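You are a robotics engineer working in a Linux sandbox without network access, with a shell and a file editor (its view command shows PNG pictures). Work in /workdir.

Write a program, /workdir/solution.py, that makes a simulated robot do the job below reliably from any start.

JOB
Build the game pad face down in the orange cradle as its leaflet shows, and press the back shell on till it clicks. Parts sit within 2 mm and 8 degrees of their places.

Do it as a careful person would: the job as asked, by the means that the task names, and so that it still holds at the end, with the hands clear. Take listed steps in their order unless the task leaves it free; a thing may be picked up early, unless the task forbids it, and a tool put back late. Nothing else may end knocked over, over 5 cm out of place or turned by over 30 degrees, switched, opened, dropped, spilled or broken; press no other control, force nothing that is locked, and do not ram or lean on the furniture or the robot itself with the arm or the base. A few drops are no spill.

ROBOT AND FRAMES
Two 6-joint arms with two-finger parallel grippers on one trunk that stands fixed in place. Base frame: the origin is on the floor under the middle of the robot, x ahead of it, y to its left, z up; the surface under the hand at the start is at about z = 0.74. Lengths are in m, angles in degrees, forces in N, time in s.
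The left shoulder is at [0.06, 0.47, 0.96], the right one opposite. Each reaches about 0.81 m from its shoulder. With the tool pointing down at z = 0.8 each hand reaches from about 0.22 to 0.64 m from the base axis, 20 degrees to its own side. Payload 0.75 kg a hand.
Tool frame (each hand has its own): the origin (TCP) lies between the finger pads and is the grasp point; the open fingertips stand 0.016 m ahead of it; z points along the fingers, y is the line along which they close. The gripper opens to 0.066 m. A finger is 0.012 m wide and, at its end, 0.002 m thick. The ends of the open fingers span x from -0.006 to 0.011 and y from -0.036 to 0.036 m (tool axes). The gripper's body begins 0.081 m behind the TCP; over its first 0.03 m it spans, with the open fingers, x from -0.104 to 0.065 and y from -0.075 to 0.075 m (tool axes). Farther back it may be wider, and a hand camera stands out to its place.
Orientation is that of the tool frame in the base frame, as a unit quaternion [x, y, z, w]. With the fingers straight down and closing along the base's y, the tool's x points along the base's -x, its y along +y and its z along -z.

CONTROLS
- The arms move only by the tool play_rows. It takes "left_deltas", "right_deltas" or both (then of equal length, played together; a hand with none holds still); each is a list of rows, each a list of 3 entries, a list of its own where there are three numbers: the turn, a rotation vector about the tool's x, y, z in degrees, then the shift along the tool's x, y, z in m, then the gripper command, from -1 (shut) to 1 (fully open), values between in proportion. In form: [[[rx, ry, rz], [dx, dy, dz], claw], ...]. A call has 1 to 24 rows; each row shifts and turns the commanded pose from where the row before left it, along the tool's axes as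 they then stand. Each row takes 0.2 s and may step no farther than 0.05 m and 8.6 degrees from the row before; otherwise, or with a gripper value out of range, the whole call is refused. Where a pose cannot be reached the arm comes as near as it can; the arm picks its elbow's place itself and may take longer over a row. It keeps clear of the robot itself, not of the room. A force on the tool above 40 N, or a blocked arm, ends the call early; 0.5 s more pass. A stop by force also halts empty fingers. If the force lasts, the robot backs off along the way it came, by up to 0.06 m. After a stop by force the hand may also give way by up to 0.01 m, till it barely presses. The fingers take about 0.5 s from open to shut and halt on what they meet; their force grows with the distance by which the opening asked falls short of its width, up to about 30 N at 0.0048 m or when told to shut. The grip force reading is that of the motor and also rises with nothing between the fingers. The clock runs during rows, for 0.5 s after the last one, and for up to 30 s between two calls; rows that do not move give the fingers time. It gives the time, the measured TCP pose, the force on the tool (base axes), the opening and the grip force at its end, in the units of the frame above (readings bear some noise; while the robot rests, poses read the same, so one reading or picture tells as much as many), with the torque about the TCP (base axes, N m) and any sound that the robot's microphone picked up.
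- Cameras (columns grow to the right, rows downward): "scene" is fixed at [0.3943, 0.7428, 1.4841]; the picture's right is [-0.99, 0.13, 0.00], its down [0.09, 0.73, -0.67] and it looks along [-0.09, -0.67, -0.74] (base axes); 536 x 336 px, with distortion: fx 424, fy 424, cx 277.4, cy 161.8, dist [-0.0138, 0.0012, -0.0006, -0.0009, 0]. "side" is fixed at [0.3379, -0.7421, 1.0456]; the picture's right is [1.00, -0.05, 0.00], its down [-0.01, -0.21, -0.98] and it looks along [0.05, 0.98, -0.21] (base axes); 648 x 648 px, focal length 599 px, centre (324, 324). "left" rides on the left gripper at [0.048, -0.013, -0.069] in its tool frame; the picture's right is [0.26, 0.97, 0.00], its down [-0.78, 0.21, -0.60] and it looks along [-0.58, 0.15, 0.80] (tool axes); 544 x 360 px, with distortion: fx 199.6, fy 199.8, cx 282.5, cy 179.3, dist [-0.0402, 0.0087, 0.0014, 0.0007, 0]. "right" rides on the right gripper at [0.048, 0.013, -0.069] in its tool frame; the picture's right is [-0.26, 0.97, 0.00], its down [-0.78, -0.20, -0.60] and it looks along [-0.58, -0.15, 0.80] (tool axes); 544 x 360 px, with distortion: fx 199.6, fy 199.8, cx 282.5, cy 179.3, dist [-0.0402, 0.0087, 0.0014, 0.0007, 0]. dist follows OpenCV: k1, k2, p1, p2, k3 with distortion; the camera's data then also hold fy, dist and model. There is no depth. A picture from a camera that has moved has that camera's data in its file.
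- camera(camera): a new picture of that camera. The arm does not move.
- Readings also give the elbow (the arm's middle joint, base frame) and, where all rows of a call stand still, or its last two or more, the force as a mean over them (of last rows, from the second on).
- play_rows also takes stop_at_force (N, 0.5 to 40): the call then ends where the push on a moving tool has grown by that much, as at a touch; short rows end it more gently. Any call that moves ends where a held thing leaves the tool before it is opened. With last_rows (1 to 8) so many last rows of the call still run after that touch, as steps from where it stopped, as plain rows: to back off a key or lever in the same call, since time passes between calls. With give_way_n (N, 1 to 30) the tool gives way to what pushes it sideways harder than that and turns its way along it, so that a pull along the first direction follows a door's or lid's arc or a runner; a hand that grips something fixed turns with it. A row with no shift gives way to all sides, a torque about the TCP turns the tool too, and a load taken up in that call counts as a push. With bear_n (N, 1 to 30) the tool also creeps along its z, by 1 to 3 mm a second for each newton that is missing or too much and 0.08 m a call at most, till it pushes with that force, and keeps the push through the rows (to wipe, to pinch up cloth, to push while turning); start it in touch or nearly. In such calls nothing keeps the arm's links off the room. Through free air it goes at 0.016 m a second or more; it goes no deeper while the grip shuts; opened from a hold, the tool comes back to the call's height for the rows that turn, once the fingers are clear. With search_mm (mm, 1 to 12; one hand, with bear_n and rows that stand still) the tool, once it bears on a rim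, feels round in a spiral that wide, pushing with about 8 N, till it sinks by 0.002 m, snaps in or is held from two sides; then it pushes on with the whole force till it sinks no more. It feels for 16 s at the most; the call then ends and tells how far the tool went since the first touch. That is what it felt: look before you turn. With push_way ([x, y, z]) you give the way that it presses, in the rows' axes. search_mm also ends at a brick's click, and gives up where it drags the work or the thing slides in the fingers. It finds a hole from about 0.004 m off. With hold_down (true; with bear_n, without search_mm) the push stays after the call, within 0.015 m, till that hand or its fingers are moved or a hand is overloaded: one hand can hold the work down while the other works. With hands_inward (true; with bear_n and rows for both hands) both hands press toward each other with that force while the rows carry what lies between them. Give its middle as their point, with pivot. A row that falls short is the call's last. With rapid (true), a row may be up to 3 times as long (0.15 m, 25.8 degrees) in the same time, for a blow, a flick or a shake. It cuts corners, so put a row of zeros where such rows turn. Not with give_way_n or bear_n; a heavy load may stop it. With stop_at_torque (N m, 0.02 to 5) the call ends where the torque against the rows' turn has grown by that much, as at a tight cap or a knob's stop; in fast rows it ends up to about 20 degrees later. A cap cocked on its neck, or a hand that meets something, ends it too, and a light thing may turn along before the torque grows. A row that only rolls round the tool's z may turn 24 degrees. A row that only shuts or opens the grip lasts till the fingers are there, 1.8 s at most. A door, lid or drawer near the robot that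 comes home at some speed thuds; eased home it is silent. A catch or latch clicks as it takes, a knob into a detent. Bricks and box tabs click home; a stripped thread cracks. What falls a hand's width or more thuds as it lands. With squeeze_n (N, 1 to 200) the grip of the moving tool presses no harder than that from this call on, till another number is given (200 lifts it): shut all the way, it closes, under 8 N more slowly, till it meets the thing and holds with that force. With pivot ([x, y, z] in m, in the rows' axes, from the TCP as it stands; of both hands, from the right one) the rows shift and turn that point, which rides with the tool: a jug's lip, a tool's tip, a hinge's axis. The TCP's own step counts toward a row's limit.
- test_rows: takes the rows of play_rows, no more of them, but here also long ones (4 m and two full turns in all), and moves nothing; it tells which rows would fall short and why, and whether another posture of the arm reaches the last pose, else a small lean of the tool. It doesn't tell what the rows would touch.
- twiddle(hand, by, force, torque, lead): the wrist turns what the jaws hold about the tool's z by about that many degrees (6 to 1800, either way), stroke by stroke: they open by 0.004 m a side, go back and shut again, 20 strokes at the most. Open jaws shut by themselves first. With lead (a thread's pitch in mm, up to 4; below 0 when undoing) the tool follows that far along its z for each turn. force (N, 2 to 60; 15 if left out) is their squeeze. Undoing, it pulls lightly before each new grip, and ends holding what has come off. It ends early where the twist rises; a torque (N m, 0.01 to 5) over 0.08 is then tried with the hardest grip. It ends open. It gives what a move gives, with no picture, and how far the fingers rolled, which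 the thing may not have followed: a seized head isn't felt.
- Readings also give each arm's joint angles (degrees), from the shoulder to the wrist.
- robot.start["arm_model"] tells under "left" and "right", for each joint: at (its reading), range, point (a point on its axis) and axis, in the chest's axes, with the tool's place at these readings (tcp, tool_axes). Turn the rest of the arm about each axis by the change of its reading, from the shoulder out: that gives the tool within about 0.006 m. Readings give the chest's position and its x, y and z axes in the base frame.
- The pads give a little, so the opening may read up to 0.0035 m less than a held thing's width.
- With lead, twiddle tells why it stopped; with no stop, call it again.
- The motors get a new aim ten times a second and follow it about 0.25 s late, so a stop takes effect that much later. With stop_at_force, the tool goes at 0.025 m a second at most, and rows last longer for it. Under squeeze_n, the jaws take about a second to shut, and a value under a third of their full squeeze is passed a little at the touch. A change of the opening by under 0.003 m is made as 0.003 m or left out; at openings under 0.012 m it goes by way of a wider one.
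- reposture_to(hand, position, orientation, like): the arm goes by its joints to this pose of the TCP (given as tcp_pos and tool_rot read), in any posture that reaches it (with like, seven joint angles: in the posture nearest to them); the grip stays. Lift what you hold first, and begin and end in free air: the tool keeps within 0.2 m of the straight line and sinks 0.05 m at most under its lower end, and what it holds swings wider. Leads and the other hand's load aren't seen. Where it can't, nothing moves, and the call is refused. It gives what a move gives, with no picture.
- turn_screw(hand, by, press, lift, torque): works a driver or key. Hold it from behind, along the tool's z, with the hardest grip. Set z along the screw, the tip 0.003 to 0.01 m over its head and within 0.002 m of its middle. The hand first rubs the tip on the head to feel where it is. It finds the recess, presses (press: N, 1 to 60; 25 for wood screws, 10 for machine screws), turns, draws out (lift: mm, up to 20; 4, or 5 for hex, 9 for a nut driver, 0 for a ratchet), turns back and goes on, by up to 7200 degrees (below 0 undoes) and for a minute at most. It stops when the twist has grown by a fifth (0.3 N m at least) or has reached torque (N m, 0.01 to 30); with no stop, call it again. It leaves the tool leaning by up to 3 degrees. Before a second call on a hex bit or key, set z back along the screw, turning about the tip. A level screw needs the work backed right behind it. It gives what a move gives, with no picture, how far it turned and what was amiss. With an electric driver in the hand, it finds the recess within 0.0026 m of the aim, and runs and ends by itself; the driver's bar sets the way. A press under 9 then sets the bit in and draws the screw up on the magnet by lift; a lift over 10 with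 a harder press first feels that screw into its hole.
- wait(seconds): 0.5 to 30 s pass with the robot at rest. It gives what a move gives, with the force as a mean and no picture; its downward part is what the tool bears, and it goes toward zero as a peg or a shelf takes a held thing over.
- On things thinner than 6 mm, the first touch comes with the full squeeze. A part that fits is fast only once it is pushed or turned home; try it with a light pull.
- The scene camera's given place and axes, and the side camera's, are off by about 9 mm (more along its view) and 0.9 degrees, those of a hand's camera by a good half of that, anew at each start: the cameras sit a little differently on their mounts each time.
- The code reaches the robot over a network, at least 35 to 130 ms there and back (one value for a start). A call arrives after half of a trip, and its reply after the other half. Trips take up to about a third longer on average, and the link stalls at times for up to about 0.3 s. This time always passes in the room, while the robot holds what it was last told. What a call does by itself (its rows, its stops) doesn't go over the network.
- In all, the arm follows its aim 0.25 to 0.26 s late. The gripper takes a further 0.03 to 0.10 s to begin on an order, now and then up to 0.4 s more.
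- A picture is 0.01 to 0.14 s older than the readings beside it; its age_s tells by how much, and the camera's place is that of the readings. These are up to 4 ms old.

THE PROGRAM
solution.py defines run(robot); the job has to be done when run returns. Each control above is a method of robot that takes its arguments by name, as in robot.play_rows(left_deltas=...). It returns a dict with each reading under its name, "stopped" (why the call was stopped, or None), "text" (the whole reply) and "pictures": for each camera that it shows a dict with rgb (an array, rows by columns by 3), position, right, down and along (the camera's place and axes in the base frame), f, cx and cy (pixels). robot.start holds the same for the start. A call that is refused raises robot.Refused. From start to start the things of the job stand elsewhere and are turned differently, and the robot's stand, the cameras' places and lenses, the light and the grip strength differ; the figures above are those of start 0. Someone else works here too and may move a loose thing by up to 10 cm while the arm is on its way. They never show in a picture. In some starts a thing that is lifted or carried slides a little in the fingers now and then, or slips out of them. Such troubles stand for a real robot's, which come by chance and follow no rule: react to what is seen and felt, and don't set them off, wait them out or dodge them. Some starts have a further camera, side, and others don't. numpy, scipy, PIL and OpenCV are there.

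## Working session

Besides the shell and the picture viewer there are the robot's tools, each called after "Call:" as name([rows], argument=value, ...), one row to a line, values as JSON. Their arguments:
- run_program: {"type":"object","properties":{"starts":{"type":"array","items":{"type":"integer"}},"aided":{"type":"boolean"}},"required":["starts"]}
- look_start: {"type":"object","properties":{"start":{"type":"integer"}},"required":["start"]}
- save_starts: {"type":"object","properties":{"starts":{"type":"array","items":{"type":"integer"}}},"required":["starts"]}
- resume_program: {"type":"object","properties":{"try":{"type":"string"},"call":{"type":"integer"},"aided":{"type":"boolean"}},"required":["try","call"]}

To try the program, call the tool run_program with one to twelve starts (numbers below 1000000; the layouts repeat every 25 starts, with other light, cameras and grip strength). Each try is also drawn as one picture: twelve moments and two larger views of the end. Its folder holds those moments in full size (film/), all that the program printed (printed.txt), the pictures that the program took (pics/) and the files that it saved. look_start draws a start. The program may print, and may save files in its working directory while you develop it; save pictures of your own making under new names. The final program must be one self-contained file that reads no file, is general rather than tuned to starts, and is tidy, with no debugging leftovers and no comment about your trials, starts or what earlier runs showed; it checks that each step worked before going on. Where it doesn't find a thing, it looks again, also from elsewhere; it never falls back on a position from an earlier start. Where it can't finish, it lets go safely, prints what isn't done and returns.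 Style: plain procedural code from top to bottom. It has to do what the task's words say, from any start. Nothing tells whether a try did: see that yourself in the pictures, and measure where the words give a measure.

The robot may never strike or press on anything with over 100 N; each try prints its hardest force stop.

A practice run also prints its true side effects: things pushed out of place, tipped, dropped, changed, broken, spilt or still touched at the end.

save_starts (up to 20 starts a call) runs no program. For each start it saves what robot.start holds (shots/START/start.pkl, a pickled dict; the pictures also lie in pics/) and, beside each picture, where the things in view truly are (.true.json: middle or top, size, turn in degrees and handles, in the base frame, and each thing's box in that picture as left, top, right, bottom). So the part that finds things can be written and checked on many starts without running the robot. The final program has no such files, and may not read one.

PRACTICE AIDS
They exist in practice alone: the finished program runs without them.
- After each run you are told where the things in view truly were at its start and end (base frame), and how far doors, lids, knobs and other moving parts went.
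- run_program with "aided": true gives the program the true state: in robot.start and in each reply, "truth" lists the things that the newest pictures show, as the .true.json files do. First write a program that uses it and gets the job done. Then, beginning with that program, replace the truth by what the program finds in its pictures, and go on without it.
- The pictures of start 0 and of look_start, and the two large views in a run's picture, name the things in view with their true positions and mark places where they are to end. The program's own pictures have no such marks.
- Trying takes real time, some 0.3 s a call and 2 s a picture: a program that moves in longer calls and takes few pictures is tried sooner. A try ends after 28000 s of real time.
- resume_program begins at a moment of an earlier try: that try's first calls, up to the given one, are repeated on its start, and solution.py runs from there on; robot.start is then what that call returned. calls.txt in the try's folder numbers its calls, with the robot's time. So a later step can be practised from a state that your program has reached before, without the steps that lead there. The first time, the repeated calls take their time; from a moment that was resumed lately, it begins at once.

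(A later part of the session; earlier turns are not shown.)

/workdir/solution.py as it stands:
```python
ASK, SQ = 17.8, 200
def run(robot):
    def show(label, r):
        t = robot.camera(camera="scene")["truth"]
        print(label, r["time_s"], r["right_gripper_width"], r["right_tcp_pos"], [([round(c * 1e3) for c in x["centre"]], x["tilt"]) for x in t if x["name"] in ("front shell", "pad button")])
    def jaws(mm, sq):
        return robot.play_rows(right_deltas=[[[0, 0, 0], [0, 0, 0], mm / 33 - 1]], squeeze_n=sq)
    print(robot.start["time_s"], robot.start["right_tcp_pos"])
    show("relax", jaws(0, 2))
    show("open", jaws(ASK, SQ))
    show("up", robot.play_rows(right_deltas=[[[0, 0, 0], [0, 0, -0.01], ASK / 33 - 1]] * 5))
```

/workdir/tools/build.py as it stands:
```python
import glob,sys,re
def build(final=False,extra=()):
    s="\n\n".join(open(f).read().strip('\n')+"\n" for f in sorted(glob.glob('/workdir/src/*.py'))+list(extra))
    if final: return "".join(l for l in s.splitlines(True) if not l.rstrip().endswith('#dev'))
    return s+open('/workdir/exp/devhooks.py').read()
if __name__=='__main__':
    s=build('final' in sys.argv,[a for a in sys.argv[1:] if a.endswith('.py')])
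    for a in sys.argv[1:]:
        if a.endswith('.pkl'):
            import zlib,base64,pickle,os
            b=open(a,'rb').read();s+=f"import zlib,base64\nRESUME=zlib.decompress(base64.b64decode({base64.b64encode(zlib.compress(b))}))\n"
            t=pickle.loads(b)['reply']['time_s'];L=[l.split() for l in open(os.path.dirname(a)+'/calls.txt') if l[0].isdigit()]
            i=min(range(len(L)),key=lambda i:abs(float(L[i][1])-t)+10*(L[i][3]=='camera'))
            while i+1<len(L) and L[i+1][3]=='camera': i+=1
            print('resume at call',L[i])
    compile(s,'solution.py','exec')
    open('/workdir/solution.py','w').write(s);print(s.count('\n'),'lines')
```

Call:
resume_program(try="048_start710", call=264, aided=true)

```text
start 710: the program ran to its end; ended at 363 s after 6 calls; force stops 0; side effects: none; picture: runs/063_start710/film.png
truly, at the start (base frame, m): front shell middle [0.365, 0.12, 0.752], turned -84.0 degrees; direction key middle [0.503, 0.241, 0.747], turned 47.0 degrees; pad button middle [0.547, -0.167, 0.747], turned 11.0 degrees; pad button middle [0.473, 0.186, 0.747], turned 175.0 degrees; pad button middle [0.538, -0.095, 0.747], turned -76.0 degrees; pad button middle [0.499, -0.12, 0.747], turned -124.0 degrees; menu key middle [0.56, 0.156, 0.747], turned -169.0 degrees; menu key middle [0.403, 0.353, 0.747], turned 153.0 degrees; direction contact pad middle [0.336, 0.258, 0.742], turned -112.0 degrees; button contact pad middle [0.286, 0.165, 0.742], turned -85.0 degrees; menu contact pad middle [0.255, 0.057, 0.747], turned -93.0 degrees; pad circuit board middle [0.248, -0.063, 0.751], turned -88.0 degrees; back shell middle [0.358, -0.09, 0.748], turned 84.0 degrees; pink cloth middle [0.466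, 0.483, 0.759], its own corners [[0.438, 0.444, 0.741], [0.393, 0.515, 0.76], [0.396, 0.457, 0.757], [0.597, 0.419, 0.757]], 23% lying open; clock oscillator middle [0.415, -0.275, 0.751], turned -90.0 degrees; program chip middle [0.47, -0.275, 0.749], turned -90.0 degrees
truly, at the end (base frame, m): front shell middle [0.463, 0.035, 0.763], turned -90.0 degrees; direction key middle [0.462, -0.01, 0.755], turned -90.0 degrees; pad button middle [0.452, 0.107, 0.761], turned -98.0 degrees; pad button middle [0.473, 0.07, 0.755], turned 76.0 degrees; pad button middle [0.453, 0.09, 0.755], turned -42.0 degrees; pad button middle [0.453, 0.07, 0.755], turned -57.0 degrees; menu key middle [0.452, 0.044, 0.755], turned -90.0 degrees; menu key middle [0.452, 0.025, 0.755], turned -90.0 degrees; direction contact pad middle [0.336, 0.258, 0.742], turned -112.0 degrees; button contact pad middle [0.286, 0.165, 0.742], turned -85.0 degrees; menu contact pad middle [0.255, 0.057, 0.747], turned -93.0 degrees; pad circuit board middle [0.248, -0.063, 0.751], turned -88.0 degrees; back shell middle [0.358, -0.09, 0.748], turned 84.0 degrees; leaflet middle [0.727, 0.084, 0.873], turned -100.0 degrees; pink cloth middle [0.466, 0.483, 0.759], its own corners [[0.438, 0.444, 0.741], [0.393, 0.515, 0.76], [0.396, 0.457, 0.757], [0.597, 0.419, 0.757]], 23% lying open; clock oscillator middle [0.415, -0.275, 0.751], turned -90.0 degrees
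358.9 [0.4566, 0.0623, 0.7803]
relax 360.2 0.0147 [0.4575, 0.0629, 0.7801] [([463, 35, 763], 0), ([473, 90, 755], 0), ([473, 70, 755], 0), ([453, 90, 755], 0), ([454, 70, 761], 9)]
open 361.3 0.0178 [0.4594, 0.0627, 0.7807] [([463, 35, 763], 0), ([454, 106, 761], 81), ([473, 70, 755], 0), ([454, 90, 755], 0), ([454, 69, 755], 0)]
up 362.9 0.0178 [0.4434, 0.0433, 0.8108] [([463, 35, 763], 0), ([452, 107, 761], 81), ([473, 70, 755], 0), ([453, 90, 755], 0), ([453, 70, 755], 0)]
```

```bash
cd /workdir && export OMP_NUM_THREADS=1 OPENBLAS_NUM_THREADS=1 && python tools/build.py final && wc -l solution.py && cmp solution.py exp/final058.py && echo same; ls; ls src tools
```

```text
2135 lines
2135 solution.py
same
exp
pics
runs
shots
solution.py
src
start0
tools
v
src:
a_kin.py
b_mesh.py
c_models.py
d_vision.py
e_belief.py
f_seeing.py
g_moving.py
h_plan.py
i_job.py

tools:
best.py
build.py
call.py
cases.py
dev.py
dropsum.py
ed.py
edges.py
gate.py
hist.py
jumps.py
jumps2.py
keyh.py
mkck.py
mont.py
n.sh
off.py
plancases.py
relog.py
seatstat.py
see.py
starts.py
study.py
study2.py
sum.py
truth.py
vs.py
src035: menu keys own gate/inside; run 034 aided 12/12 (423-434)
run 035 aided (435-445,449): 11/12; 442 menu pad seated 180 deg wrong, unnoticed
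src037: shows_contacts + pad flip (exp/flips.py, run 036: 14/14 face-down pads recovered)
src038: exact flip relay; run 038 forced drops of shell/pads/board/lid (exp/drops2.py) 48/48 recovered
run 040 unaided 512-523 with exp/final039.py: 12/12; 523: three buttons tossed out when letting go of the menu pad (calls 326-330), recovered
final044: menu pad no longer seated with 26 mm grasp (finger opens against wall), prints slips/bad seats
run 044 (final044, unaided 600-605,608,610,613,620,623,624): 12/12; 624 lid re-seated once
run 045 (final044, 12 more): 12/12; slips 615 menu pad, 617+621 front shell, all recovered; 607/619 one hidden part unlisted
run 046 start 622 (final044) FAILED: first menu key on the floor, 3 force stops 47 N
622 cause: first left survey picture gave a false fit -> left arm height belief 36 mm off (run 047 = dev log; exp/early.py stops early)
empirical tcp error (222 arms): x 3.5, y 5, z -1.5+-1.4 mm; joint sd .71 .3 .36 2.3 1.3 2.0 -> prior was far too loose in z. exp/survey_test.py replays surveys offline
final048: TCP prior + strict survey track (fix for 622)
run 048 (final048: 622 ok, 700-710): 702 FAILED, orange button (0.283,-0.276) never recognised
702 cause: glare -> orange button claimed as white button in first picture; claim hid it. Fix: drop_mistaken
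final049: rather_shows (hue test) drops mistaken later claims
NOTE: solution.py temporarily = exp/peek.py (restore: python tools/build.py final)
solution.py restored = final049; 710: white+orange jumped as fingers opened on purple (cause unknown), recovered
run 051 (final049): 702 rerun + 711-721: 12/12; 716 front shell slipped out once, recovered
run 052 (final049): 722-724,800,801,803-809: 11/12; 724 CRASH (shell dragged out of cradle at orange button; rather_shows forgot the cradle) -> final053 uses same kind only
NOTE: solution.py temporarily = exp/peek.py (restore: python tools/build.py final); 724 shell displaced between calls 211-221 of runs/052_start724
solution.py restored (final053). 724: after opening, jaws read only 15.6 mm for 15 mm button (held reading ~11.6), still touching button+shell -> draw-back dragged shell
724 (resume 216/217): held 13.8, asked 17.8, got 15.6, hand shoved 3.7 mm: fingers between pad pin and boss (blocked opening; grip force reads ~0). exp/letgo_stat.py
src055: 724 also drags the shell with a full opening (pinch between pad pin and boss) -> pinch_cost in easiest_turn; no reopen logic
NOTE: solution.py temporarily a dev build (restore: python tools/build.py final)
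run 056: forced shell drags (exp/dragged.py) 6/6 recovered; solution.py = final055
run 057 (final055, 802,810-820): 11/12; 817 FAILED: nothing fitted (no touch); 811 dir pad slipped twice; 815 orange re-seated
NOTE: solution.py temporarily a dev build (restore: python tools/build.py final)
817 cause: half-hidden front shell claimed as back shell in first picture (exp/dbg817.py)
final058: rivals() (similar size) for hue overrule + forget rivals before 2nd search; solution.py = final058
NOTE: solution.py temporarily an experiment (restore: python tools/build.py final); 715/710: neighbours jump when a finger opens against pad pin? exp/jolt.py
```

Call:
run_program(starts=[817,821,822,823,824,900,901,902,903,904,905,906])

```text
start 817: the program ran to its end; ended at 560 s after 422 calls; force stops 0; side effects: none; picture: runs/064_start817/film.png
truly, at the start (base frame, m): front shell middle [0.345, 0.008, 0.752], turned 88.0 degrees; direction key middle [0.415, 0.051, 0.747], turned -64.0 degrees; pad button middle [0.554, 0.041, 0.747], turned 30.0 degrees; pad button middle [0.555, 0.004, 0.747], turned 176.0 degrees; pad button middle [0.261, -0.288, 0.747], turned 32.0 degrees; pad button middle [0.57, -0.041, 0.747], turned -125.0 degrees; menu key middle [0.47, 0.153, 0.747], turned 139.0 degrees; menu key middle [0.414, -0.083, 0.747], turned -144.0 degrees; direction contact pad middle [0.363, 0.147, 0.742], turned -88.0 degrees; button contact pad middle [0.271, 0.01, 0.749], turned -90.0 degrees; menu contact pad middle [0.35, -0.128, 0.742], turned -106.0 degrees; pad circuit board middle [0.26, -0.181, 0.753], turned -89.0 degrees; back shell middle [0.406, -0.232, 0.748], turned -150.0 degrees; clock oscillator middle [0.415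, -0.375, 0.751], turned -90.0 degrees; pink cloth middle [0.466, 0.383, 0.759], its own corners [[0.438, 0.344, 0.741], [0.393, 0.415, 0.76], [0.396, 0.357, 0.757], [0.597, 0.319, 0.757]], 23% lying open; program chip middle [0.47, -0.375, 0.749], turned -90.0 degrees
truly, at the end (base frame, m): front shell middle [0.463, -0.065, 0.763], turned -90.0 degrees; direction key middle [0.462, -0.111, 0.755], turned -90.0 degrees; pad button middle [0.472, -0.01, 0.755], turned -48.0 degrees; pad button middle [0.473, -0.031, 0.755], turned 151.0 degrees; pad button middle [0.453, -0.01, 0.755], turned -110.0 degrees; pad button middle [0.453, -0.03, 0.755], turned -97.0 degrees; menu key middle [0.451, -0.075, 0.755], turned 90.0 degrees; menu key middle [0.451, -0.056, 0.755], turned -90.0 degrees; direction contact pad middle [0.462, -0.111, 0.765], turned -90.0 degrees; button contact pad middle [0.463, -0.02, 0.765], turned 90.0 degrees; menu contact pad middle [0.458, -0.065, 0.765], turned -90.0 degrees; pad circuit board middle [0.463, -0.065, 0.772], turned -90.0 degrees; back shell middle [0.463, -0.065, 0.774], turned 90.0 degrees; relay middle [0.415, -0.44, 0.758], turned -90.0 degrees; memory module middle [0.36, -0.535, 0.757], turned -90.0 degrees; clock oscillator middle [0.415, -0.375, 0.751], turned -90.0 degrees
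The game pad is built and its back shell has clicked home.

start 821: the program ran to its end; ended at 520 s after 402 calls; force stops 0; side effects: none; picture: runs/064_start821/film.png
truly, at the start (base frame, m): front shell middle [0.486, 0.17, 0.752], turned -78.0 degrees; direction key middle [0.428, 0.013, 0.747], turned -172.0 degrees; pad button middle [0.602, -0.042, 0.747], turned -136.0 degrees; pad button middle [0.277, -0.065, 0.747], turned 64.0 degrees; pad button middle [0.633, -0.091, 0.747], turned 153.0 degrees; pad button middle [0.277, -0.147, 0.747], turned -44.0 degrees; menu key middle [0.407, -0.048, 0.747], turned -76.0 degrees; menu key middle [0.622, -0.128, 0.747], turned -49.0 degrees; direction contact pad middle [0.36, 0.152, 0.742], turned -68.0 degrees; button contact pad middle [0.33, 0.034, 0.75], turned -127.0 degrees; menu contact pad middle [0.332, -0.044, 0.75], turned -106.0 degrees; pad circuit board middle [0.323, -0.18, 0.753], turned -90.0 degrees; back shell middle [0.423, -0.174, 0.748], turned -68.0 degrees; clock oscillator middle [0.465, -0.375, 0.751], turned -90.0 degrees; program chip middle [0.52, -0.375, 0.749], turned -90.0 degrees; relay middle [0.465, -0.44, 0.758], turned -90.0 degrees
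truly, at the end (base frame, m): front shell middle [0.513, -0.065, 0.763], turned -90.0 degrees; direction key middle [0.513, -0.11, 0.755], turned -180.0 degrees; pad button middle [0.523, -0.011, 0.755], turned -75.0 degrees; pad button middle [0.523, -0.03, 0.755], turned -119.0 degrees; pad button middle [0.503, -0.011, 0.755], turned -178.0 degrees; pad button middle [0.503, -0.03, 0.755], turned -179.0 degrees; menu key middle [0.502, -0.075, 0.755], turned -90.0 degrees; menu key middle [0.502, -0.056, 0.755], turned -90.0 degrees; direction contact pad middle [0.513, -0.11, 0.765], turned 90.0 degrees; button contact pad middle [0.513, -0.02, 0.765], turned 91.0 degrees; menu contact pad middle [0.508, -0.065, 0.765], turned -91.0 degrees; pad circuit board middle [0.513, -0.065, 0.772], turned -90.0 degrees; back shell middle [0.513, -0.065, 0.774], turned -90.0 degrees; memory module middle [0.41, -0.535, 0.757], turned -90.0 degrees; relay middle [0.465, -0.44, 0.758], turned -90.0 degrees; clock oscillator middle [0.465, -0.375, 0.751], turned -90.0 degrees
The game pad is built and its back shell has clicked home.

start 822: the program ran to its end; ended at 509 s after 403 calls; force stops 0; side effects: none; picture: runs/064_start822/film.png
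truly, at the start (base frame, m): front shell middle [0.371, -0.034, 0.752], turned -98.0 degrees; direction key middle [0.464, 0.058, 0.747], turned -103.0 degrees; pad button middle [0.468, -0.273, 0.747], turned -151.0 degrees; pad button middle [0.228, -0.323, 0.747], turned -176.0 degrees; pad button middle [0.535, -0.094, 0.747], turned 85.0 degrees; pad button middle [0.532, -0.322, 0.747], turned -76.0 degrees; menu key middle [0.418, 0.137, 0.747], turned -118.0 degrees; menu key middle [0.461, 0.176, 0.747], turned -10.0 degrees; direction contact pad middle [0.326, 0.108, 0.742], turned -61.0 degrees; button contact pad middle [0.287, -0.002, 0.748], turned -81.0 degrees; menu contact pad middle [0.25, -0.092, 0.746], turned -100.0 degrees; pad circuit board middle [0.248, -0.216, 0.751], turned -85.0 degrees; back shell middle [0.346, -0.247, 0.748], turned -87.0 degrees; clock oscillator middle [0.415, -0.425, 0.751], turned -90.0 degrees; program chip middle [0.47, -0.425, 0.749], turned -90.0 degrees; relay middle [0.415, -0.49, 0.758], turned -90.0 degrees
truly, at the end (base frame, m): front shell middle [0.463, -0.115, 0.763], turned -90.0 degrees; direction key middle [0.463, -0.16, 0.755], turned -180.0 degrees; pad button middle [0.473, -0.06, 0.755], turned -15.0 degrees; pad button middle [0.472, -0.08, 0.755], turned 71.0 degrees; pad button middle [0.453, -0.06, 0.755], turned 94.0 degrees; pad button middle [0.453, -0.08, 0.755], turned -22.0 degrees; menu key middle [0.452, -0.106, 0.755], turned -90.0 degrees; menu key middle [0.451, -0.125, 0.755], turned -90.0 degrees; direction contact pad middle [0.463, -0.16, 0.765], turned -90.0 degrees; button contact pad middle [0.463, -0.07, 0.765], turned -90.0 degrees; menu contact pad middle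 [0.458, -0.115, 0.765], turned -90.0 degrees; pad circuit board middle [0.462, -0.115, 0.772], turned -90.0 degrees; back shell middle [0.463, -0.115, 0.774], turned -90.0 degrees; clock oscillator middle [0.415, -0.425, 0.751], turned -90.0 degrees; relay middle [0.415, -0.49, 0.758], turned -90.0 degrees; memory module middle [0.36, -0.585, 0.757], turned -90.0 degrees
The game pad is built and its back shell has clicked home.

start 823: the program ran to its end; ended at 629 s after 461 calls; force stops 0; side effects: none; picture: runs/064_start823/film.png
truly, at the start (base frame, m): front shell middle [0.464, 0.294, 0.752], turned -13.0 degrees; direction key middle [0.302, 0.226, 0.747], turned 103.0 degrees; pad button middle [0.49, -0.217, 0.747], turned -141.0 degrees; pad button middle [0.577, -0.032, 0.747], turned 84.0 degrees; pad button middle [0.516, -0.122, 0.747], turned -94.0 degrees; pad button middle [0.587, 0.108, 0.747], turned 174.0 degrees; menu key middle [0.548, 0.11, 0.747], turned -7.0 degrees; menu key middle [0.348, 0.041, 0.747], turned -114.0 degrees; direction contact pad middle [0.366, 0.202, 0.742], turned -110.0 degrees; button contact pad middle [0.349, 0.093, 0.747], turned -89.0 degrees; menu contact pad middle [0.311, -0.011, 0.748], turned -104.0 degrees; pad circuit board middle [0.314, -0.154, 0.753], turned -93.0 degrees; back shell middle [0.41, -0.045, 0.748], turned -90.0 degrees; clock oscillator middle [0.465, -0.325, 0.751], turned -90.0 degrees; program chip middle [0.52, -0.325, 0.749], turned -90.0 degrees; pink cloth middle [0.516, 0.433, 0.759], its own corners [[0.488, 0.395, 0.741], [0.443, 0.465, 0.76], [0.446, 0.408, 0.757], [0.647, 0.37, 0.757]], 23% lying open
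truly, at the end (base frame, m): front shell middle [0.513, -0.015, 0.763], turned -90.0 degrees; direction key middle [0.513, -0.06, 0.755], turned 0.0 degrees; pad button middle [0.523, 0.04, 0.755], turned 24.0 degrees; pad button middle [0.523, 0.02, 0.755], turned 94.0 degrees; pad button middle [0.503, 0.04, 0.755], turned -142.0 degrees; pad button middle [0.503, 0.02, 0.755], turned 178.0 degrees; menu key middle [0.502, -0.025, 0.755], turned 90.0 degrees; menu key middle [0.502, -0.005, 0.755], turned -90.0 degrees; direction contact pad middle [0.513, -0.06, 0.765], turned 90.0 degrees; button contact pad middle [0.513, 0.03, 0.765], turned -90.0 degrees; menu contact pad middle [0.508, -0.015, 0.765], turned -90.0 degrees; pad circuit board middle [0.513, -0.015, 0.772], turned -90.0 degrees; back shell middle [0.513, -0.015, 0.774], turned -90.0 degrees; memory module middle [0.41, -0.485, 0.757], turned -90.0 degrees; relay middle [0.465, -0.39, 0.758], turned -90.0 degrees; memory module middle [0.465, -0.485, 0.757], turned -90.0 degrees
The game pad is built and its back shell has clicked home.

start 824: the program ran to its end; ended at 640 s after 441 calls; force stops 0; side effects: none; picture: runs/064_start824/film.png
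truly, at the start (base frame, m): front shell middle [0.426, 0.033, 0.752], turned -96.0 degrees; direction key middle [0.54, 0.101, 0.747], turned 2.0 degrees; pad button middle [0.6, -0.168, 0.747], turned 75.0 degrees; pad button middle [0.542, -0.192, 0.747], turned -171.0 degrees; pad button middle [0.598, -0.029, 0.747], turned -54.0 degrees; pad button middle [0.614, 0.02, 0.747], turned -74.0 degrees; menu key middle [0.552, 0.22, 0.747], turned 107.0 degrees; menu key middle [0.465, 0.142, 0.747], turned 171.0 degrees; direction contact pad middle [0.318, 0.082, 0.748], turned -101.0 degrees; button contact pad middle [0.334, 0.018, 0.75], turned -103.0 degrees; menu contact pad middle [0.32, -0.054, 0.75], turned -100.0 degrees; pad circuit board middle [0.328, -0.2, 0.753], turned -79.0 degrees; back shell middle [0.414, -0.177, 0.748], turned -90.0 degrees; clock oscillator middle [0.465, -0.375, 0.751], turned -90.0 degrees; program chip middle [0.52, -0.375, 0.749], turned -90.0 degrees; relay middle [0.465, -0.44, 0.758], turned -90.0 degrees
truly, at the end (base frame, m): front shell middle [0.513, -0.065, 0.763], turned -90.0 degrees; direction key middle [0.512, -0.11, 0.755], turned 0.0 degrees; pad button middle [0.523, -0.01, 0.755], turned 138.0 degrees; pad button middle [0.523, -0.03, 0.755], turned -129.0 degrees; pad button middle [0.503, -0.011, 0.755], turned -71.0 degrees; pad button middle [0.502, -0.031, 0.755], turned 85.0 degrees; menu key middle [0.501, -0.075, 0.755], turned -90.0 degrees; menu key middle [0.501, -0.056, 0.755], turned 90.0 degrees; direction contact pad middle [0.512, -0.11, 0.765], turned -90.0 degrees; button contact pad middle [0.512, -0.02, 0.765], turned -90.0 degrees; menu contact pad middle [0.507, -0.065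, 0.765], turned -90.0 degrees; pad circuit board middle [0.512, -0.065, 0.772], turned -90.0 degrees; back shell middle [0.513, -0.065, 0.774], turned -90.0 degrees; contact cleaner can middle [0.333, 0.615, 0.792], turned -90.0 degrees; memory module middle [0.41, -0.535, 0.757], turned -90.0 degrees; relay middle [0.465, -0.44, 0.758], turned -90.0 degrees
The game pad is built and its back shell has clicked home.

start 900: the program ran to its end; ended at 564 s after 409 calls; force stops 0; side effects: none; picture: runs/064_start900/film.png
truly, at the start (base frame, m): front shell middle [0.373, 0.131, 0.752], turned -89.0 degrees; direction key middle [0.48, 0.375, 0.747], turned 54.0 degrees; pad button middle [0.243, 0.044, 0.747], turned 41.0 degrees; pad button middle [0.535, 0.14, 0.747], turned -109.0 degrees; pad button middle [0.576, -0.074, 0.747], turned 21.0 degrees; pad button middle [0.291, -0.179, 0.747], turned 47.0 degrees; menu key middle [0.542, -0.032, 0.747], turned 83.0 degrees; menu key middle [0.336, 0.267, 0.747], turned 60.0 degrees; direction contact pad middle [0.382, 0.313, 0.742], turned -91.0 degrees; button contact pad middle [0.254, 0.179, 0.748], turned -77.0 degrees; menu contact pad middle [0.304, 0.068, 0.742], turned -69.0 degrees; pad circuit board middle [0.275, -0.066, 0.753], turned -83.0 degrees; back shell middle [0.375, -0.085, 0.748], turned -76.0 degrees; clock oscillator middle [0.415, -0.275, 0.751], turned -90.0 degrees; pink cloth middle [0.466, 0.483, 0.759], its own corners [[0.438, 0.444, 0.741], [0.393, 0.515, 0.76], [0.396, 0.457, 0.757], [0.597, 0.419, 0.757]], 23% lying open; program chip middle [0.47, -0.275, 0.749], turned -90.0 degrees
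truly, at the end (base frame, m): front shell middle [0.463, 0.035, 0.763], turned -90.0 degrees; direction key middle [0.463, -0.01, 0.755], turned -90.0 degrees; pad button middle [0.473, 0.091, 0.755], turned 147.0 degrees; pad button middle [0.472, 0.071, 0.755], turned -125.0 degrees; pad button middle [0.452, 0.091, 0.755], turned 19.0 degrees; pad button middle [0.452, 0.07, 0.755], turned -86.0 degrees; menu key middle [0.452, 0.045, 0.755], turned 90.0 degrees; menu key middle [0.452, 0.026, 0.755], turned -90.0 degrees; direction contact pad middle [0.463, -0.01, 0.765], turned 90.0 degrees; button contact pad middle [0.463, 0.08, 0.765], turned 90.0 degrees; menu contact pad middle [0.458, 0.035, 0.765], turned -90.0 degrees; pad circuit board middle [0.463, 0.036, 0.772], turned -90.0 degrees; back shell middle [0.463, 0.035, 0.774], turned -90.0 degrees; memory module middle [0.36, -0.435, 0.757], turned -90.0 degrees; memory module middle [0.415, -0.435, 0.757], turned -90.0 degrees; relay middle [0.415, -0.34, 0.758], turned -90.0 degrees
The game pad is built and its back shell has clicked home.

start 901: the program ran to its end; ended at 548 s after 406 calls; force stops 0; side effects: none; picture: runs/064_start901/film.png
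truly, at the start (base frame, m): front shell middle [0.358, 0.082, 0.752], turned -96.0 degrees; direction key middle [0.479, 0.237, 0.747], turned -80.0 degrees; pad button middle [0.227, -0.079, 0.747], turned 67.0 degrees; pad button middle [0.455, 0.12, 0.747], turned -156.0 degrees; pad button middle [0.354, -0.24, 0.747], turned 46.0 degrees; pad button middle [0.513, -0.125, 0.747], turned -52.0 degrees; menu key middle [0.323, 0.219, 0.747], turned 103.0 degrees; menu key middle [0.557, 0.007, 0.747], turned 53.0 degrees; direction contact pad middle [0.263, 0.099, 0.75], turned -70.0 degrees; button contact pad middle [0.279, 0.027, 0.75], turned -87.0 degrees; menu contact pad middle [0.247, -0.031, 0.742], turned -111.0 degrees; pad circuit board middle [0.265, -0.186, 0.753], turned -73.0 degrees; back shell middle [0.358, -0.111, 0.748], turned 88.0 degrees; pink cloth middle [0.466, 0.383, 0.759], its own corners [[0.438, 0.345, 0.741], [0.393, 0.415, 0.76], [0.396, 0.358, 0.757], [0.597, 0.32, 0.757]], 23% lying open; clock oscillator middle [0.415, -0.375, 0.751], turned -90.0 degrees; program chip middle [0.47, -0.375, 0.749], turned -90.0 degrees
truly, at the end (base frame, m): front shell middle [0.463, -0.065, 0.763], turned -90.0 degrees; direction key middle [0.462, -0.111, 0.755], turned -90.0 degrees; pad button middle [0.473, -0.01, 0.755], turned -51.0 degrees; pad button middle [0.472, -0.03, 0.755], turned 114.0 degrees; pad button middle [0.453, -0.01, 0.755], turned -57.0 degrees; pad button middle [0.453, -0.03, 0.755], turned -51.0 degrees; menu key middle [0.452, -0.075, 0.755], turned -90.0 degrees; menu key middle [0.452, -0.056, 0.755], turned 90.0 degrees; direction contact pad middle [0.463, -0.11, 0.765], turned 90.0 degrees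; button contact pad middle [0.463, -0.02, 0.765], turned 90.0 degrees; pad circuit board middle [0.463, -0.065, 0.772], turned -90.0 degrees; back shell middle [0.463, -0.065, 0.774], turned 90.0 degrees; relay middle [0.415, -0.44, 0.758], turned -90.0 degrees; memory module middle [0.36, -0.535, 0.757], turned -90.0 degrees; clock oscillator middle [0.415, -0.375, 0.751], turned -90.0 degrees; contact cleaner can middle [0.283, 0.615, 0.792], turned -90.0 degrees
The game pad is built and its back shell has clicked home.

start 902: the program ran to its end; ended at 671 s after 479 calls; force stops 0; side effects: none; picture: runs/064_start902/film.png
truly, at the start (base frame, m): front shell middle [0.391, 0.059, 0.752], turned -91.0 degrees; direction key middle [0.294, 0.199, 0.747], turned 86.0 degrees; pad button middle [0.283, -0.276, 0.747], turned -124.0 degrees; pad button middle [0.571, -0.028, 0.747], turned 9.0 degrees; pad button middle [0.332, 0.135, 0.747], turned -47.0 degrees; pad button middle [0.547, 0.04, 0.747], turned 56.0 degrees; menu key middle [0.496, 0.182, 0.747], turned -68.0 degrees; menu key middle [0.367, 0.17, 0.747], turned 17.0 degrees; direction contact pad middle [0.278, 0.1, 0.75], turned -80.0 degrees; button contact pad middle [0.261, 0.032, 0.75], turned -102.0 degrees; menu contact pad middle [0.323, 0.041, 0.742], turned -94.0 degrees; pad circuit board middle [0.278, -0.161, 0.753], turned -95.0 degrees; back shell middle [0.362, -0.204, 0.748], turned -85.0 degrees; clock oscillator middle [0.415, -0.375, 0.751], turned -90.0 degrees; program chip middle [0.47, -0.375, 0.749], turned -90.0 degrees; relay middle [0.415, -0.44, 0.758], turned -90.0 degrees
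truly, at the end (base frame, m): front shell middle [0.463, -0.065, 0.763], turned -90.0 degrees; direction key middle [0.463, -0.11, 0.755], turned 90.0 degrees; pad button middle [0.473, -0.01, 0.755], turned 102.0 degrees; pad button middle [0.473, -0.031, 0.755], turned 46.0 degrees; pad button middle [0.453, -0.01, 0.755], turned 32.0 degrees; pad button middle [0.452, -0.03, 0.755], turned 50.0 degrees; menu key middle [0.451, -0.056, 0.755], turned -90.0 degrees; menu key middle [0.451, -0.075, 0.755], turned -90.0 degrees; direction contact pad middle [0.463, -0.11, 0.765], turned -90.0 degrees; button contact pad middle [0.463, -0.02, 0.765], turned 90.0 degrees; menu contact pad middle [0.458, -0.065, 0.765], turned -90.0 degrees; pad circuit board middle [0.463, -0.065, 0.772], turned -90.0 degrees; back shell middle [0.463, -0.065, 0.774], turned -90.0 degrees; relay middle [0.415, -0.44, 0.758], turned -90.0 degrees; memory module middle [0.36, -0.535, 0.757], turned -90.0 degrees; clock oscillator middle [0.415, -0.375, 0.751], turned -90.0 degrees
The back shell has slipped out of the fingers.
The game pad is built and its back shell has clicked home.

start 903: the program ran to its end; ended at 592 s after 442 calls; force stops 0; side effects: none; picture: runs/064_start903/film.png
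truly, at the start (base frame, m): front shell middle [0.437, 0.163, 0.752], turned -103.0 degrees; direction key middle [0.592, -0.025, 0.747], turned 121.0 degrees; pad button middle [0.28, 0.04, 0.747], turned 29.0 degrees; pad button middle [0.445, -0.175, 0.747], turned -163.0 degrees; pad button middle [0.612, 0.033, 0.747], turned 21.0 degrees; pad button middle [0.59, 0.114, 0.747], turned -19.0 degrees; menu key middle [0.563, -0.112, 0.747], turned 34.0 degrees; menu key middle [0.536, 0.183, 0.747], turned -168.0 degrees; direction contact pad middle [0.301, 0.25, 0.742], turned -77.0 degrees; button contact pad middle [0.335, 0.178, 0.748], turned -105.0 degrees; menu contact pad middle [0.336, 0.071, 0.748], turned -96.0 degrees; pad circuit board middle [0.311, -0.062, 0.753], turned -88.0 degrees; back shell middle [0.401, -0.061, 0.748], turned -84.0 degrees; clock oscillator middle [0.465, -0.275, 0.751], turned -90.0 degrees; relay middle [0.465, -0.34, 0.758], turned -90.0 degrees; program chip middle [0.52, -0.275, 0.749], turned -90.0 degrees
truly, at the end (base frame, m): front shell middle [0.513, 0.035, 0.763], turned -90.0 degrees; direction key middle [0.513, -0.01, 0.755], turned 90.0 degrees; pad button middle [0.522, 0.09, 0.755], turned -49.0 degrees; pad button middle [0.523, 0.07, 0.755], turned -163.0 degrees; pad button middle [0.502, 0.09, 0.755], turned 79.0 degrees; pad button middle [0.502, 0.07, 0.755], turned -14.0 degrees; menu key middle [0.502, 0.045, 0.755], turned 90.0 degrees; menu key middle [0.502, 0.026, 0.755], turned -90.0 degrees; direction contact pad middle [0.513, -0.01, 0.765], turned 90.0 degrees; button contact pad middle [0.513, 0.08, 0.765], turned -90.0 degrees; menu contact pad middle [0.508, 0.035, 0.765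], turned -90.0 degrees; pad circuit board middle [0.513, 0.035, 0.772], turned -90.0 degrees; back shell middle [0.513, 0.035, 0.774], turned -90.0 degrees; memory module middle [0.41, -0.435, 0.757], turned -90.0 degrees; memory module middle [0.465, -0.435, 0.757], turned -90.0 degrees; relay middle [0.465, -0.34, 0.758], turned -90.0 degrees
The game pad is built and its back shell has clicked home.

start 904: the program ran to its end; ended at 607 s after 446 calls; force stops 0; side effects: none; picture: runs/064_start904/film.png
truly, at the start (base frame, m): front shell middle [0.443, 0.17, 0.752], turned -94.0 degrees; direction key middle [0.614, -0.145, 0.747], turned 80.0 degrees; pad button middle [0.557, -0.231, 0.747], turned -65.0 degrees; pad button middle [0.605, -0.05, 0.747], turned 147.0 degrees; pad button middle [0.39, -0.282, 0.747], turned -73.0 degrees; pad button middle [0.541, 0.094, 0.747], turned -74.0 degrees; menu key middle [0.279, 0.11, 0.747], turned -136.0 degrees; menu key middle [0.628, 0.13, 0.747], turned 43.0 degrees; direction contact pad middle [0.356, 0.125, 0.746], turned -73.0 degrees; button contact pad middle [0.326, 0.035, 0.75], turned -71.0 degrees; menu contact pad middle [0.418, -0.013, 0.742], turned -66.0 degrees; pad circuit board middle [0.305, -0.166, 0.753], turned -97.0 degrees; back shell middle [0.42, -0.14, 0.748], turned -79.0 degrees; pink cloth middle [0.516, 0.383, 0.759], its own corners [[0.488, 0.344, 0.741], [0.443, 0.415, 0.76], [0.446, 0.357, 0.757], [0.647, 0.319, 0.757]], 23% lying open
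truly, at the end (base frame, m): front shell middle [0.513, -0.065, 0.763], turned -90.0 degrees; direction key middle [0.513, -0.11, 0.755], turned 0.0 degrees; pad button middle [0.523, -0.011, 0.755], turned 43.0 degrees; pad button middle [0.523, -0.031, 0.755], turned 178.0 degrees; pad button middle [0.503, -0.01, 0.755], turned 68.0 degrees; pad button middle [0.502, -0.031, 0.755], turned -101.0 degrees; menu key middle [0.502, -0.056, 0.755], turned -90.0 degrees; menu key middle [0.502, -0.075, 0.755], turned 90.0 degrees; direction contact pad middle [0.513, -0.11, 0.765], turned 90.0 degrees; button contact pad middle [0.513, -0.021, 0.765], turned -90.0 degrees; menu contact pad middle [0.508, -0.066, 0.765], turned -89.0 degrees; pad circuit board middle [0.512, -0.065, 0.772], turned -90.0 degrees; back shell middle [0.513, -0.065, 0.774], turned -90.0 degrees; memory module middle [0.41, -0.535, 0.757], turned -90.0 degrees; contact cleaner can middle [0.333, 0.615, 0.792], turned -90.0 degrees; relay middle [0.465, -0.44, 0.758], turned -90.0 degrees
The game pad is built and its back shell has clicked home.

start 905: the program ran to its end; ended at 646 s after 458 calls; force stops 0; side effects: none; picture: runs/064_start905/film.png
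truly, at the start (base frame, m): front shell middle [0.408, 0.095, 0.752], turned -88.0 degrees; direction key middle [0.511, 0.219, 0.747], turned 161.0 degrees; pad button middle [0.478, 0.159, 0.747], turned 6.0 degrees; pad button middle [0.347, -0.184, 0.747], turned -23.0 degrees; pad button middle [0.588, -0.01, 0.747], turned 59.0 degrees; pad button middle [0.62, -0.046, 0.747], turned 71.0 degrees; menu key middle [0.346, 0.267, 0.747], turned 76.0 degrees; menu key middle [0.481, 0.277, 0.747], turned 54.0 degrees; direction contact pad middle [0.324, 0.215, 0.749], turned -88.0 degrees; button contact pad middle [0.414, 0.223, 0.742], turned -84.0 degrees; menu contact pad middle [0.321, 0.12, 0.75], turned -64.0 degrees; pad circuit board middle [0.321, -0.061, 0.753], turned -97.0 degrees; back shell middle [0.428, -0.117, 0.748], turned -87.0 degrees; clock oscillator middle [0.465, -0.275, 0.751], turned -90.0 degrees; pink cloth middle [0.516, 0.483, 0.759], its own corners [[0.488, 0.444, 0.741], [0.443, 0.515, 0.76], [0.446, 0.457, 0.757], [0.647, 0.419, 0.757]], 23% lying open
truly, at the end (base frame, m): front shell middle [0.513, 0.035, 0.763], turned -90.0 degrees; direction key middle [0.512, -0.009, 0.755], turned 90.0 degrees; pad button middle [0.523, 0.09, 0.755], turned 32.0 degrees; pad button middle [0.523, 0.07, 0.755], turned 97.0 degrees; pad button middle [0.502, 0.09, 0.755], turned 172.0 degrees; pad button middle [0.503, 0.071, 0.755], turned -113.0 degrees; menu key middle [0.501, 0.045, 0.755], turned -90.0 degrees; menu key middle [0.501, 0.026, 0.755], turned -90.0 degrees; direction contact pad middle [0.512, -0.01, 0.765], turned 90.0 degrees; button contact pad middle [0.513, 0.08, 0.765], turned 90.0 degrees; menu contact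 pad middle [0.508, 0.035, 0.765], turned -90.0 degrees; pad circuit board middle [0.512, 0.036, 0.772], turned -90.0 degrees; back shell middle [0.513, 0.035, 0.774], turned -90.0 degrees; memory module middle [0.41, -0.435, 0.757], turned -90.0 degrees; memory module middle [0.465, -0.435, 0.757], turned -90.0 degrees; relay middle [0.465, -0.34, 0.758], turned -90.0 degrees
The game pad is built and its back shell has clicked home.

start 906: the program ran to its end; ended at 522 s after 412 calls; force stops 0; side effects: none; picture: runs/064_start906/film.png
truly, at the start (base frame, m): front shell middle [0.535, 0.232, 0.752], turned 21.0 degrees; direction key middle [0.468, 0.078, 0.747], turned -91.0 degrees; pad button middle [0.383, -0.275, 0.747], turned 61.0 degrees; pad button middle [0.54, -0.142, 0.747], turned 48.0 degrees; pad button middle [0.578, -0.097, 0.747], turned 46.0 degrees; pad button middle [0.225, -0.093, 0.747], turned 88.0 degrees; menu key middle [0.224, 0.028, 0.747], turned -74.0 degrees; menu key middle [0.537, -0.003, 0.747], turned -136.0 degrees; direction contact pad middle [0.369, 0.004, 0.742], turned -74.0 degrees; button contact pad middle [0.297, 0.027, 0.748], turned -95.0 degrees; menu contact pad middle [0.254, -0.037, 0.747], turned -100.0 degrees; pad circuit board middle [0.274, -0.167, 0.753], turned -89.0 degrees; back shell middle [0.362, -0.127, 0.748], turned -76.0 degrees; clock oscillator middle [0.415, -0.375, 0.751], turned -90.0 degrees; program chip middle [0.47, -0.375, 0.749], turned -90.0 degrees; relay middle [0.415, -0.44, 0.758], turned -90.0 degrees
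truly, at the end (base frame, m): front shell middle [0.463, -0.065, 0.763], turned -90.0 degrees; direction key middle [0.462, -0.11, 0.755], turned 90.0 degrees; pad button middle [0.473, -0.01, 0.755], turned 152.0 degrees; pad button middle [0.473, -0.03, 0.755], turned 13.0 degrees; pad button middle [0.453, -0.01, 0.755], turned 56.0 degrees; pad button middle [0.453, -0.03, 0.755], turned -59.0 degrees; menu key middle [0.451, -0.056, 0.755], turned 90.0 degrees; menu key middle [0.451, -0.075, 0.755], turned -90.0 degrees; direction contact pad middle [0.462, -0.11, 0.765], turned -90.0 degrees; button contact pad middle [0.463, -0.02, 0.765], turned -90.0 degrees; menu contact pad middle [0.458, -0.065, 0.765], turned -90.0 degrees; pad circuit board middle [0.463, -0.065, 0.772], turned -90.0 degrees; back shell middle [0.463, -0.065, 0.774], turned -90.0 degrees; relay middle [0.415, -0.44, 0.758], turned -90.0 degrees; memory module middle [0.36, -0.535, 0.757], turned -90.0 degrees; clock oscillator middle [0.415, -0.375, 0.751], turned -90.0 degrees
The game pad is built and its back shell has clicked home.
```

```bash
cd /workdir; ls runs/064_start901 runs/064_start901/film; ls runs/064_start901/pics | wc -l; ls runs/064_start901/pics | tail -70 | tr '\n' ' '; sed -n 1,30p tools/mont.py
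```

```text
runs/064_start901:
calls.txt
film
film.png
pics
printed.txt
solution.py

runs/064_start901/film:
00_0s.png
01_27s.png
02_55s.png
03_85s.png
04_112s.png
05_145s.png
06_181s.png
07_226s.png
08_283s.png
09_370s.png
10_461s.png
11_548s.png
230
319_right.json 319_right.png 321_right.json 321_right.png 323_right.json 323_right.png 336_right.json 336_right.png 338_right.json 338_right.png 340_right.json 340_right.png 343_right.json 343_right.png 345_right.json 345_right.png 350_right.json 350_right.png 353_right.json 353_right.png 355_right.json 355_right.png 363_right.json 363_right.png 367_right.json 367_right.png 369_right.json 369_right.png 372_right.json 372_right.png 374_right.json 374_right.png 378_right.json 378_right.png 381_right.json 381_right.png 383_right.json 383_right.png 392_right.json 392_right.png 395_right.json 395_right.png 398_right.json 398_right.png 400_right.json 400_right.png 405_right.json 405_right.png 407_right.json 407_right.png 410_right.json 410_right.png 418_right.json 418_right.png 420_right.json 420_right.png 422_right.json 422_right.png 426_right.json 426_right.png 429_right.json 429_right.png 432_right.json 432_right.png 439_right.json 439_right.png 441_right.json 441_right.png 444_right.json 444_right.png import sys,cv2,numpy as np,glob,os
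# usage: mont.py out cols scale [rot] [crop=x0,y0,x1,y1] files...
out,cols,sc=sys.argv[1],int(sys.argv[2]),float(sys.argv[3]); fs=sys.argv[4:]
rot=False;crop=None;gam=1
while fs[0]=='rot' or '=' in fs[0]:
    a=fs.pop(0)
    if a=='rot': rot=True
    elif a.startswith('crop='): crop=list(map(int,a[5:].split(',')))
    elif a.startswith('gam='): gam=float(a[4:])
ims=[]
for f in fs:
    im=cv2.imread(f)
    if crop: im=im[crop[1]:crop[3],crop[0]:crop[2]]
    if rot: im=im[::-1,::-1]
    if gam!=1: im=(255*(im/255.)**gam).astype(np.uint8)
    im=cv2.resize(im,None,fx=sc,fy=sc,interpolation=cv2.INTER_CUBIC if sc>=1 else cv2.INTER_AREA)
    cv2.putText(im,os.path.basename(f)[:-4],(3,14),0,0.5,(0,255,255),1)
    ims.append(im)
H=max(i.shape[0] for i in ims);W=max(i.shape[1] for i in ims)
ims=[np.pad(i,((0,H-i.shape[0]),(0,W-i.shape[1]),(0,0))) for i in ims]
while len(ims)%cols: ims.append(ims[0]*0)
cv2.imwrite(out,np.vstack([np.hstack(ims[i:i+cols]) for i in range(0,len(ims),cols)]))
```

View /workdir/runs/064_start901/film.png

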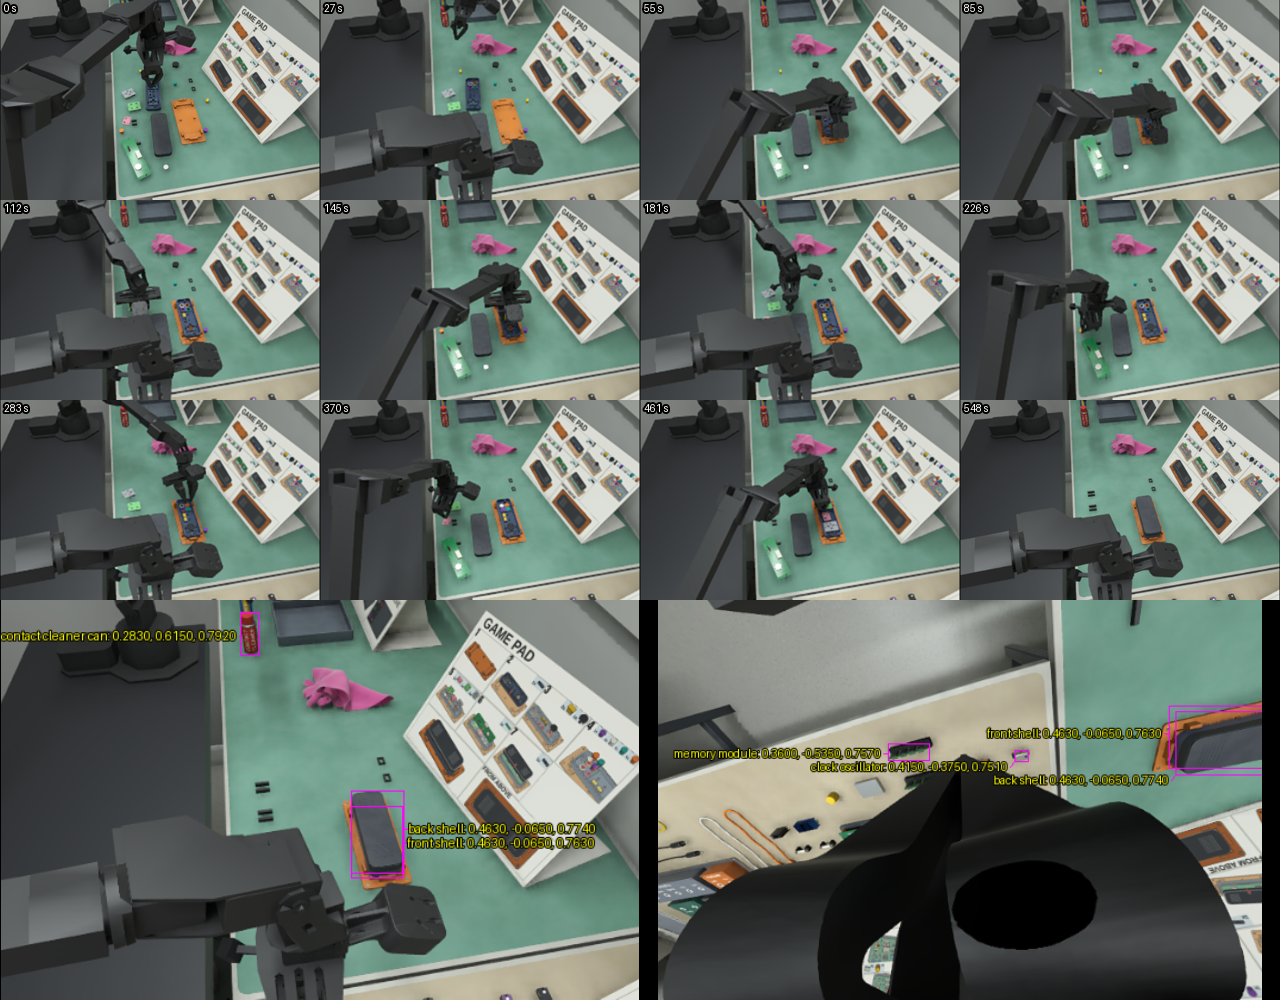

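```bash
cd /workdir && python tools/mont.py v/m901.png 3 0.8 runs/064_start901/pics/{372,374,378,381,383,392,395,398,400}_right.png
```

```text
(no output)
```

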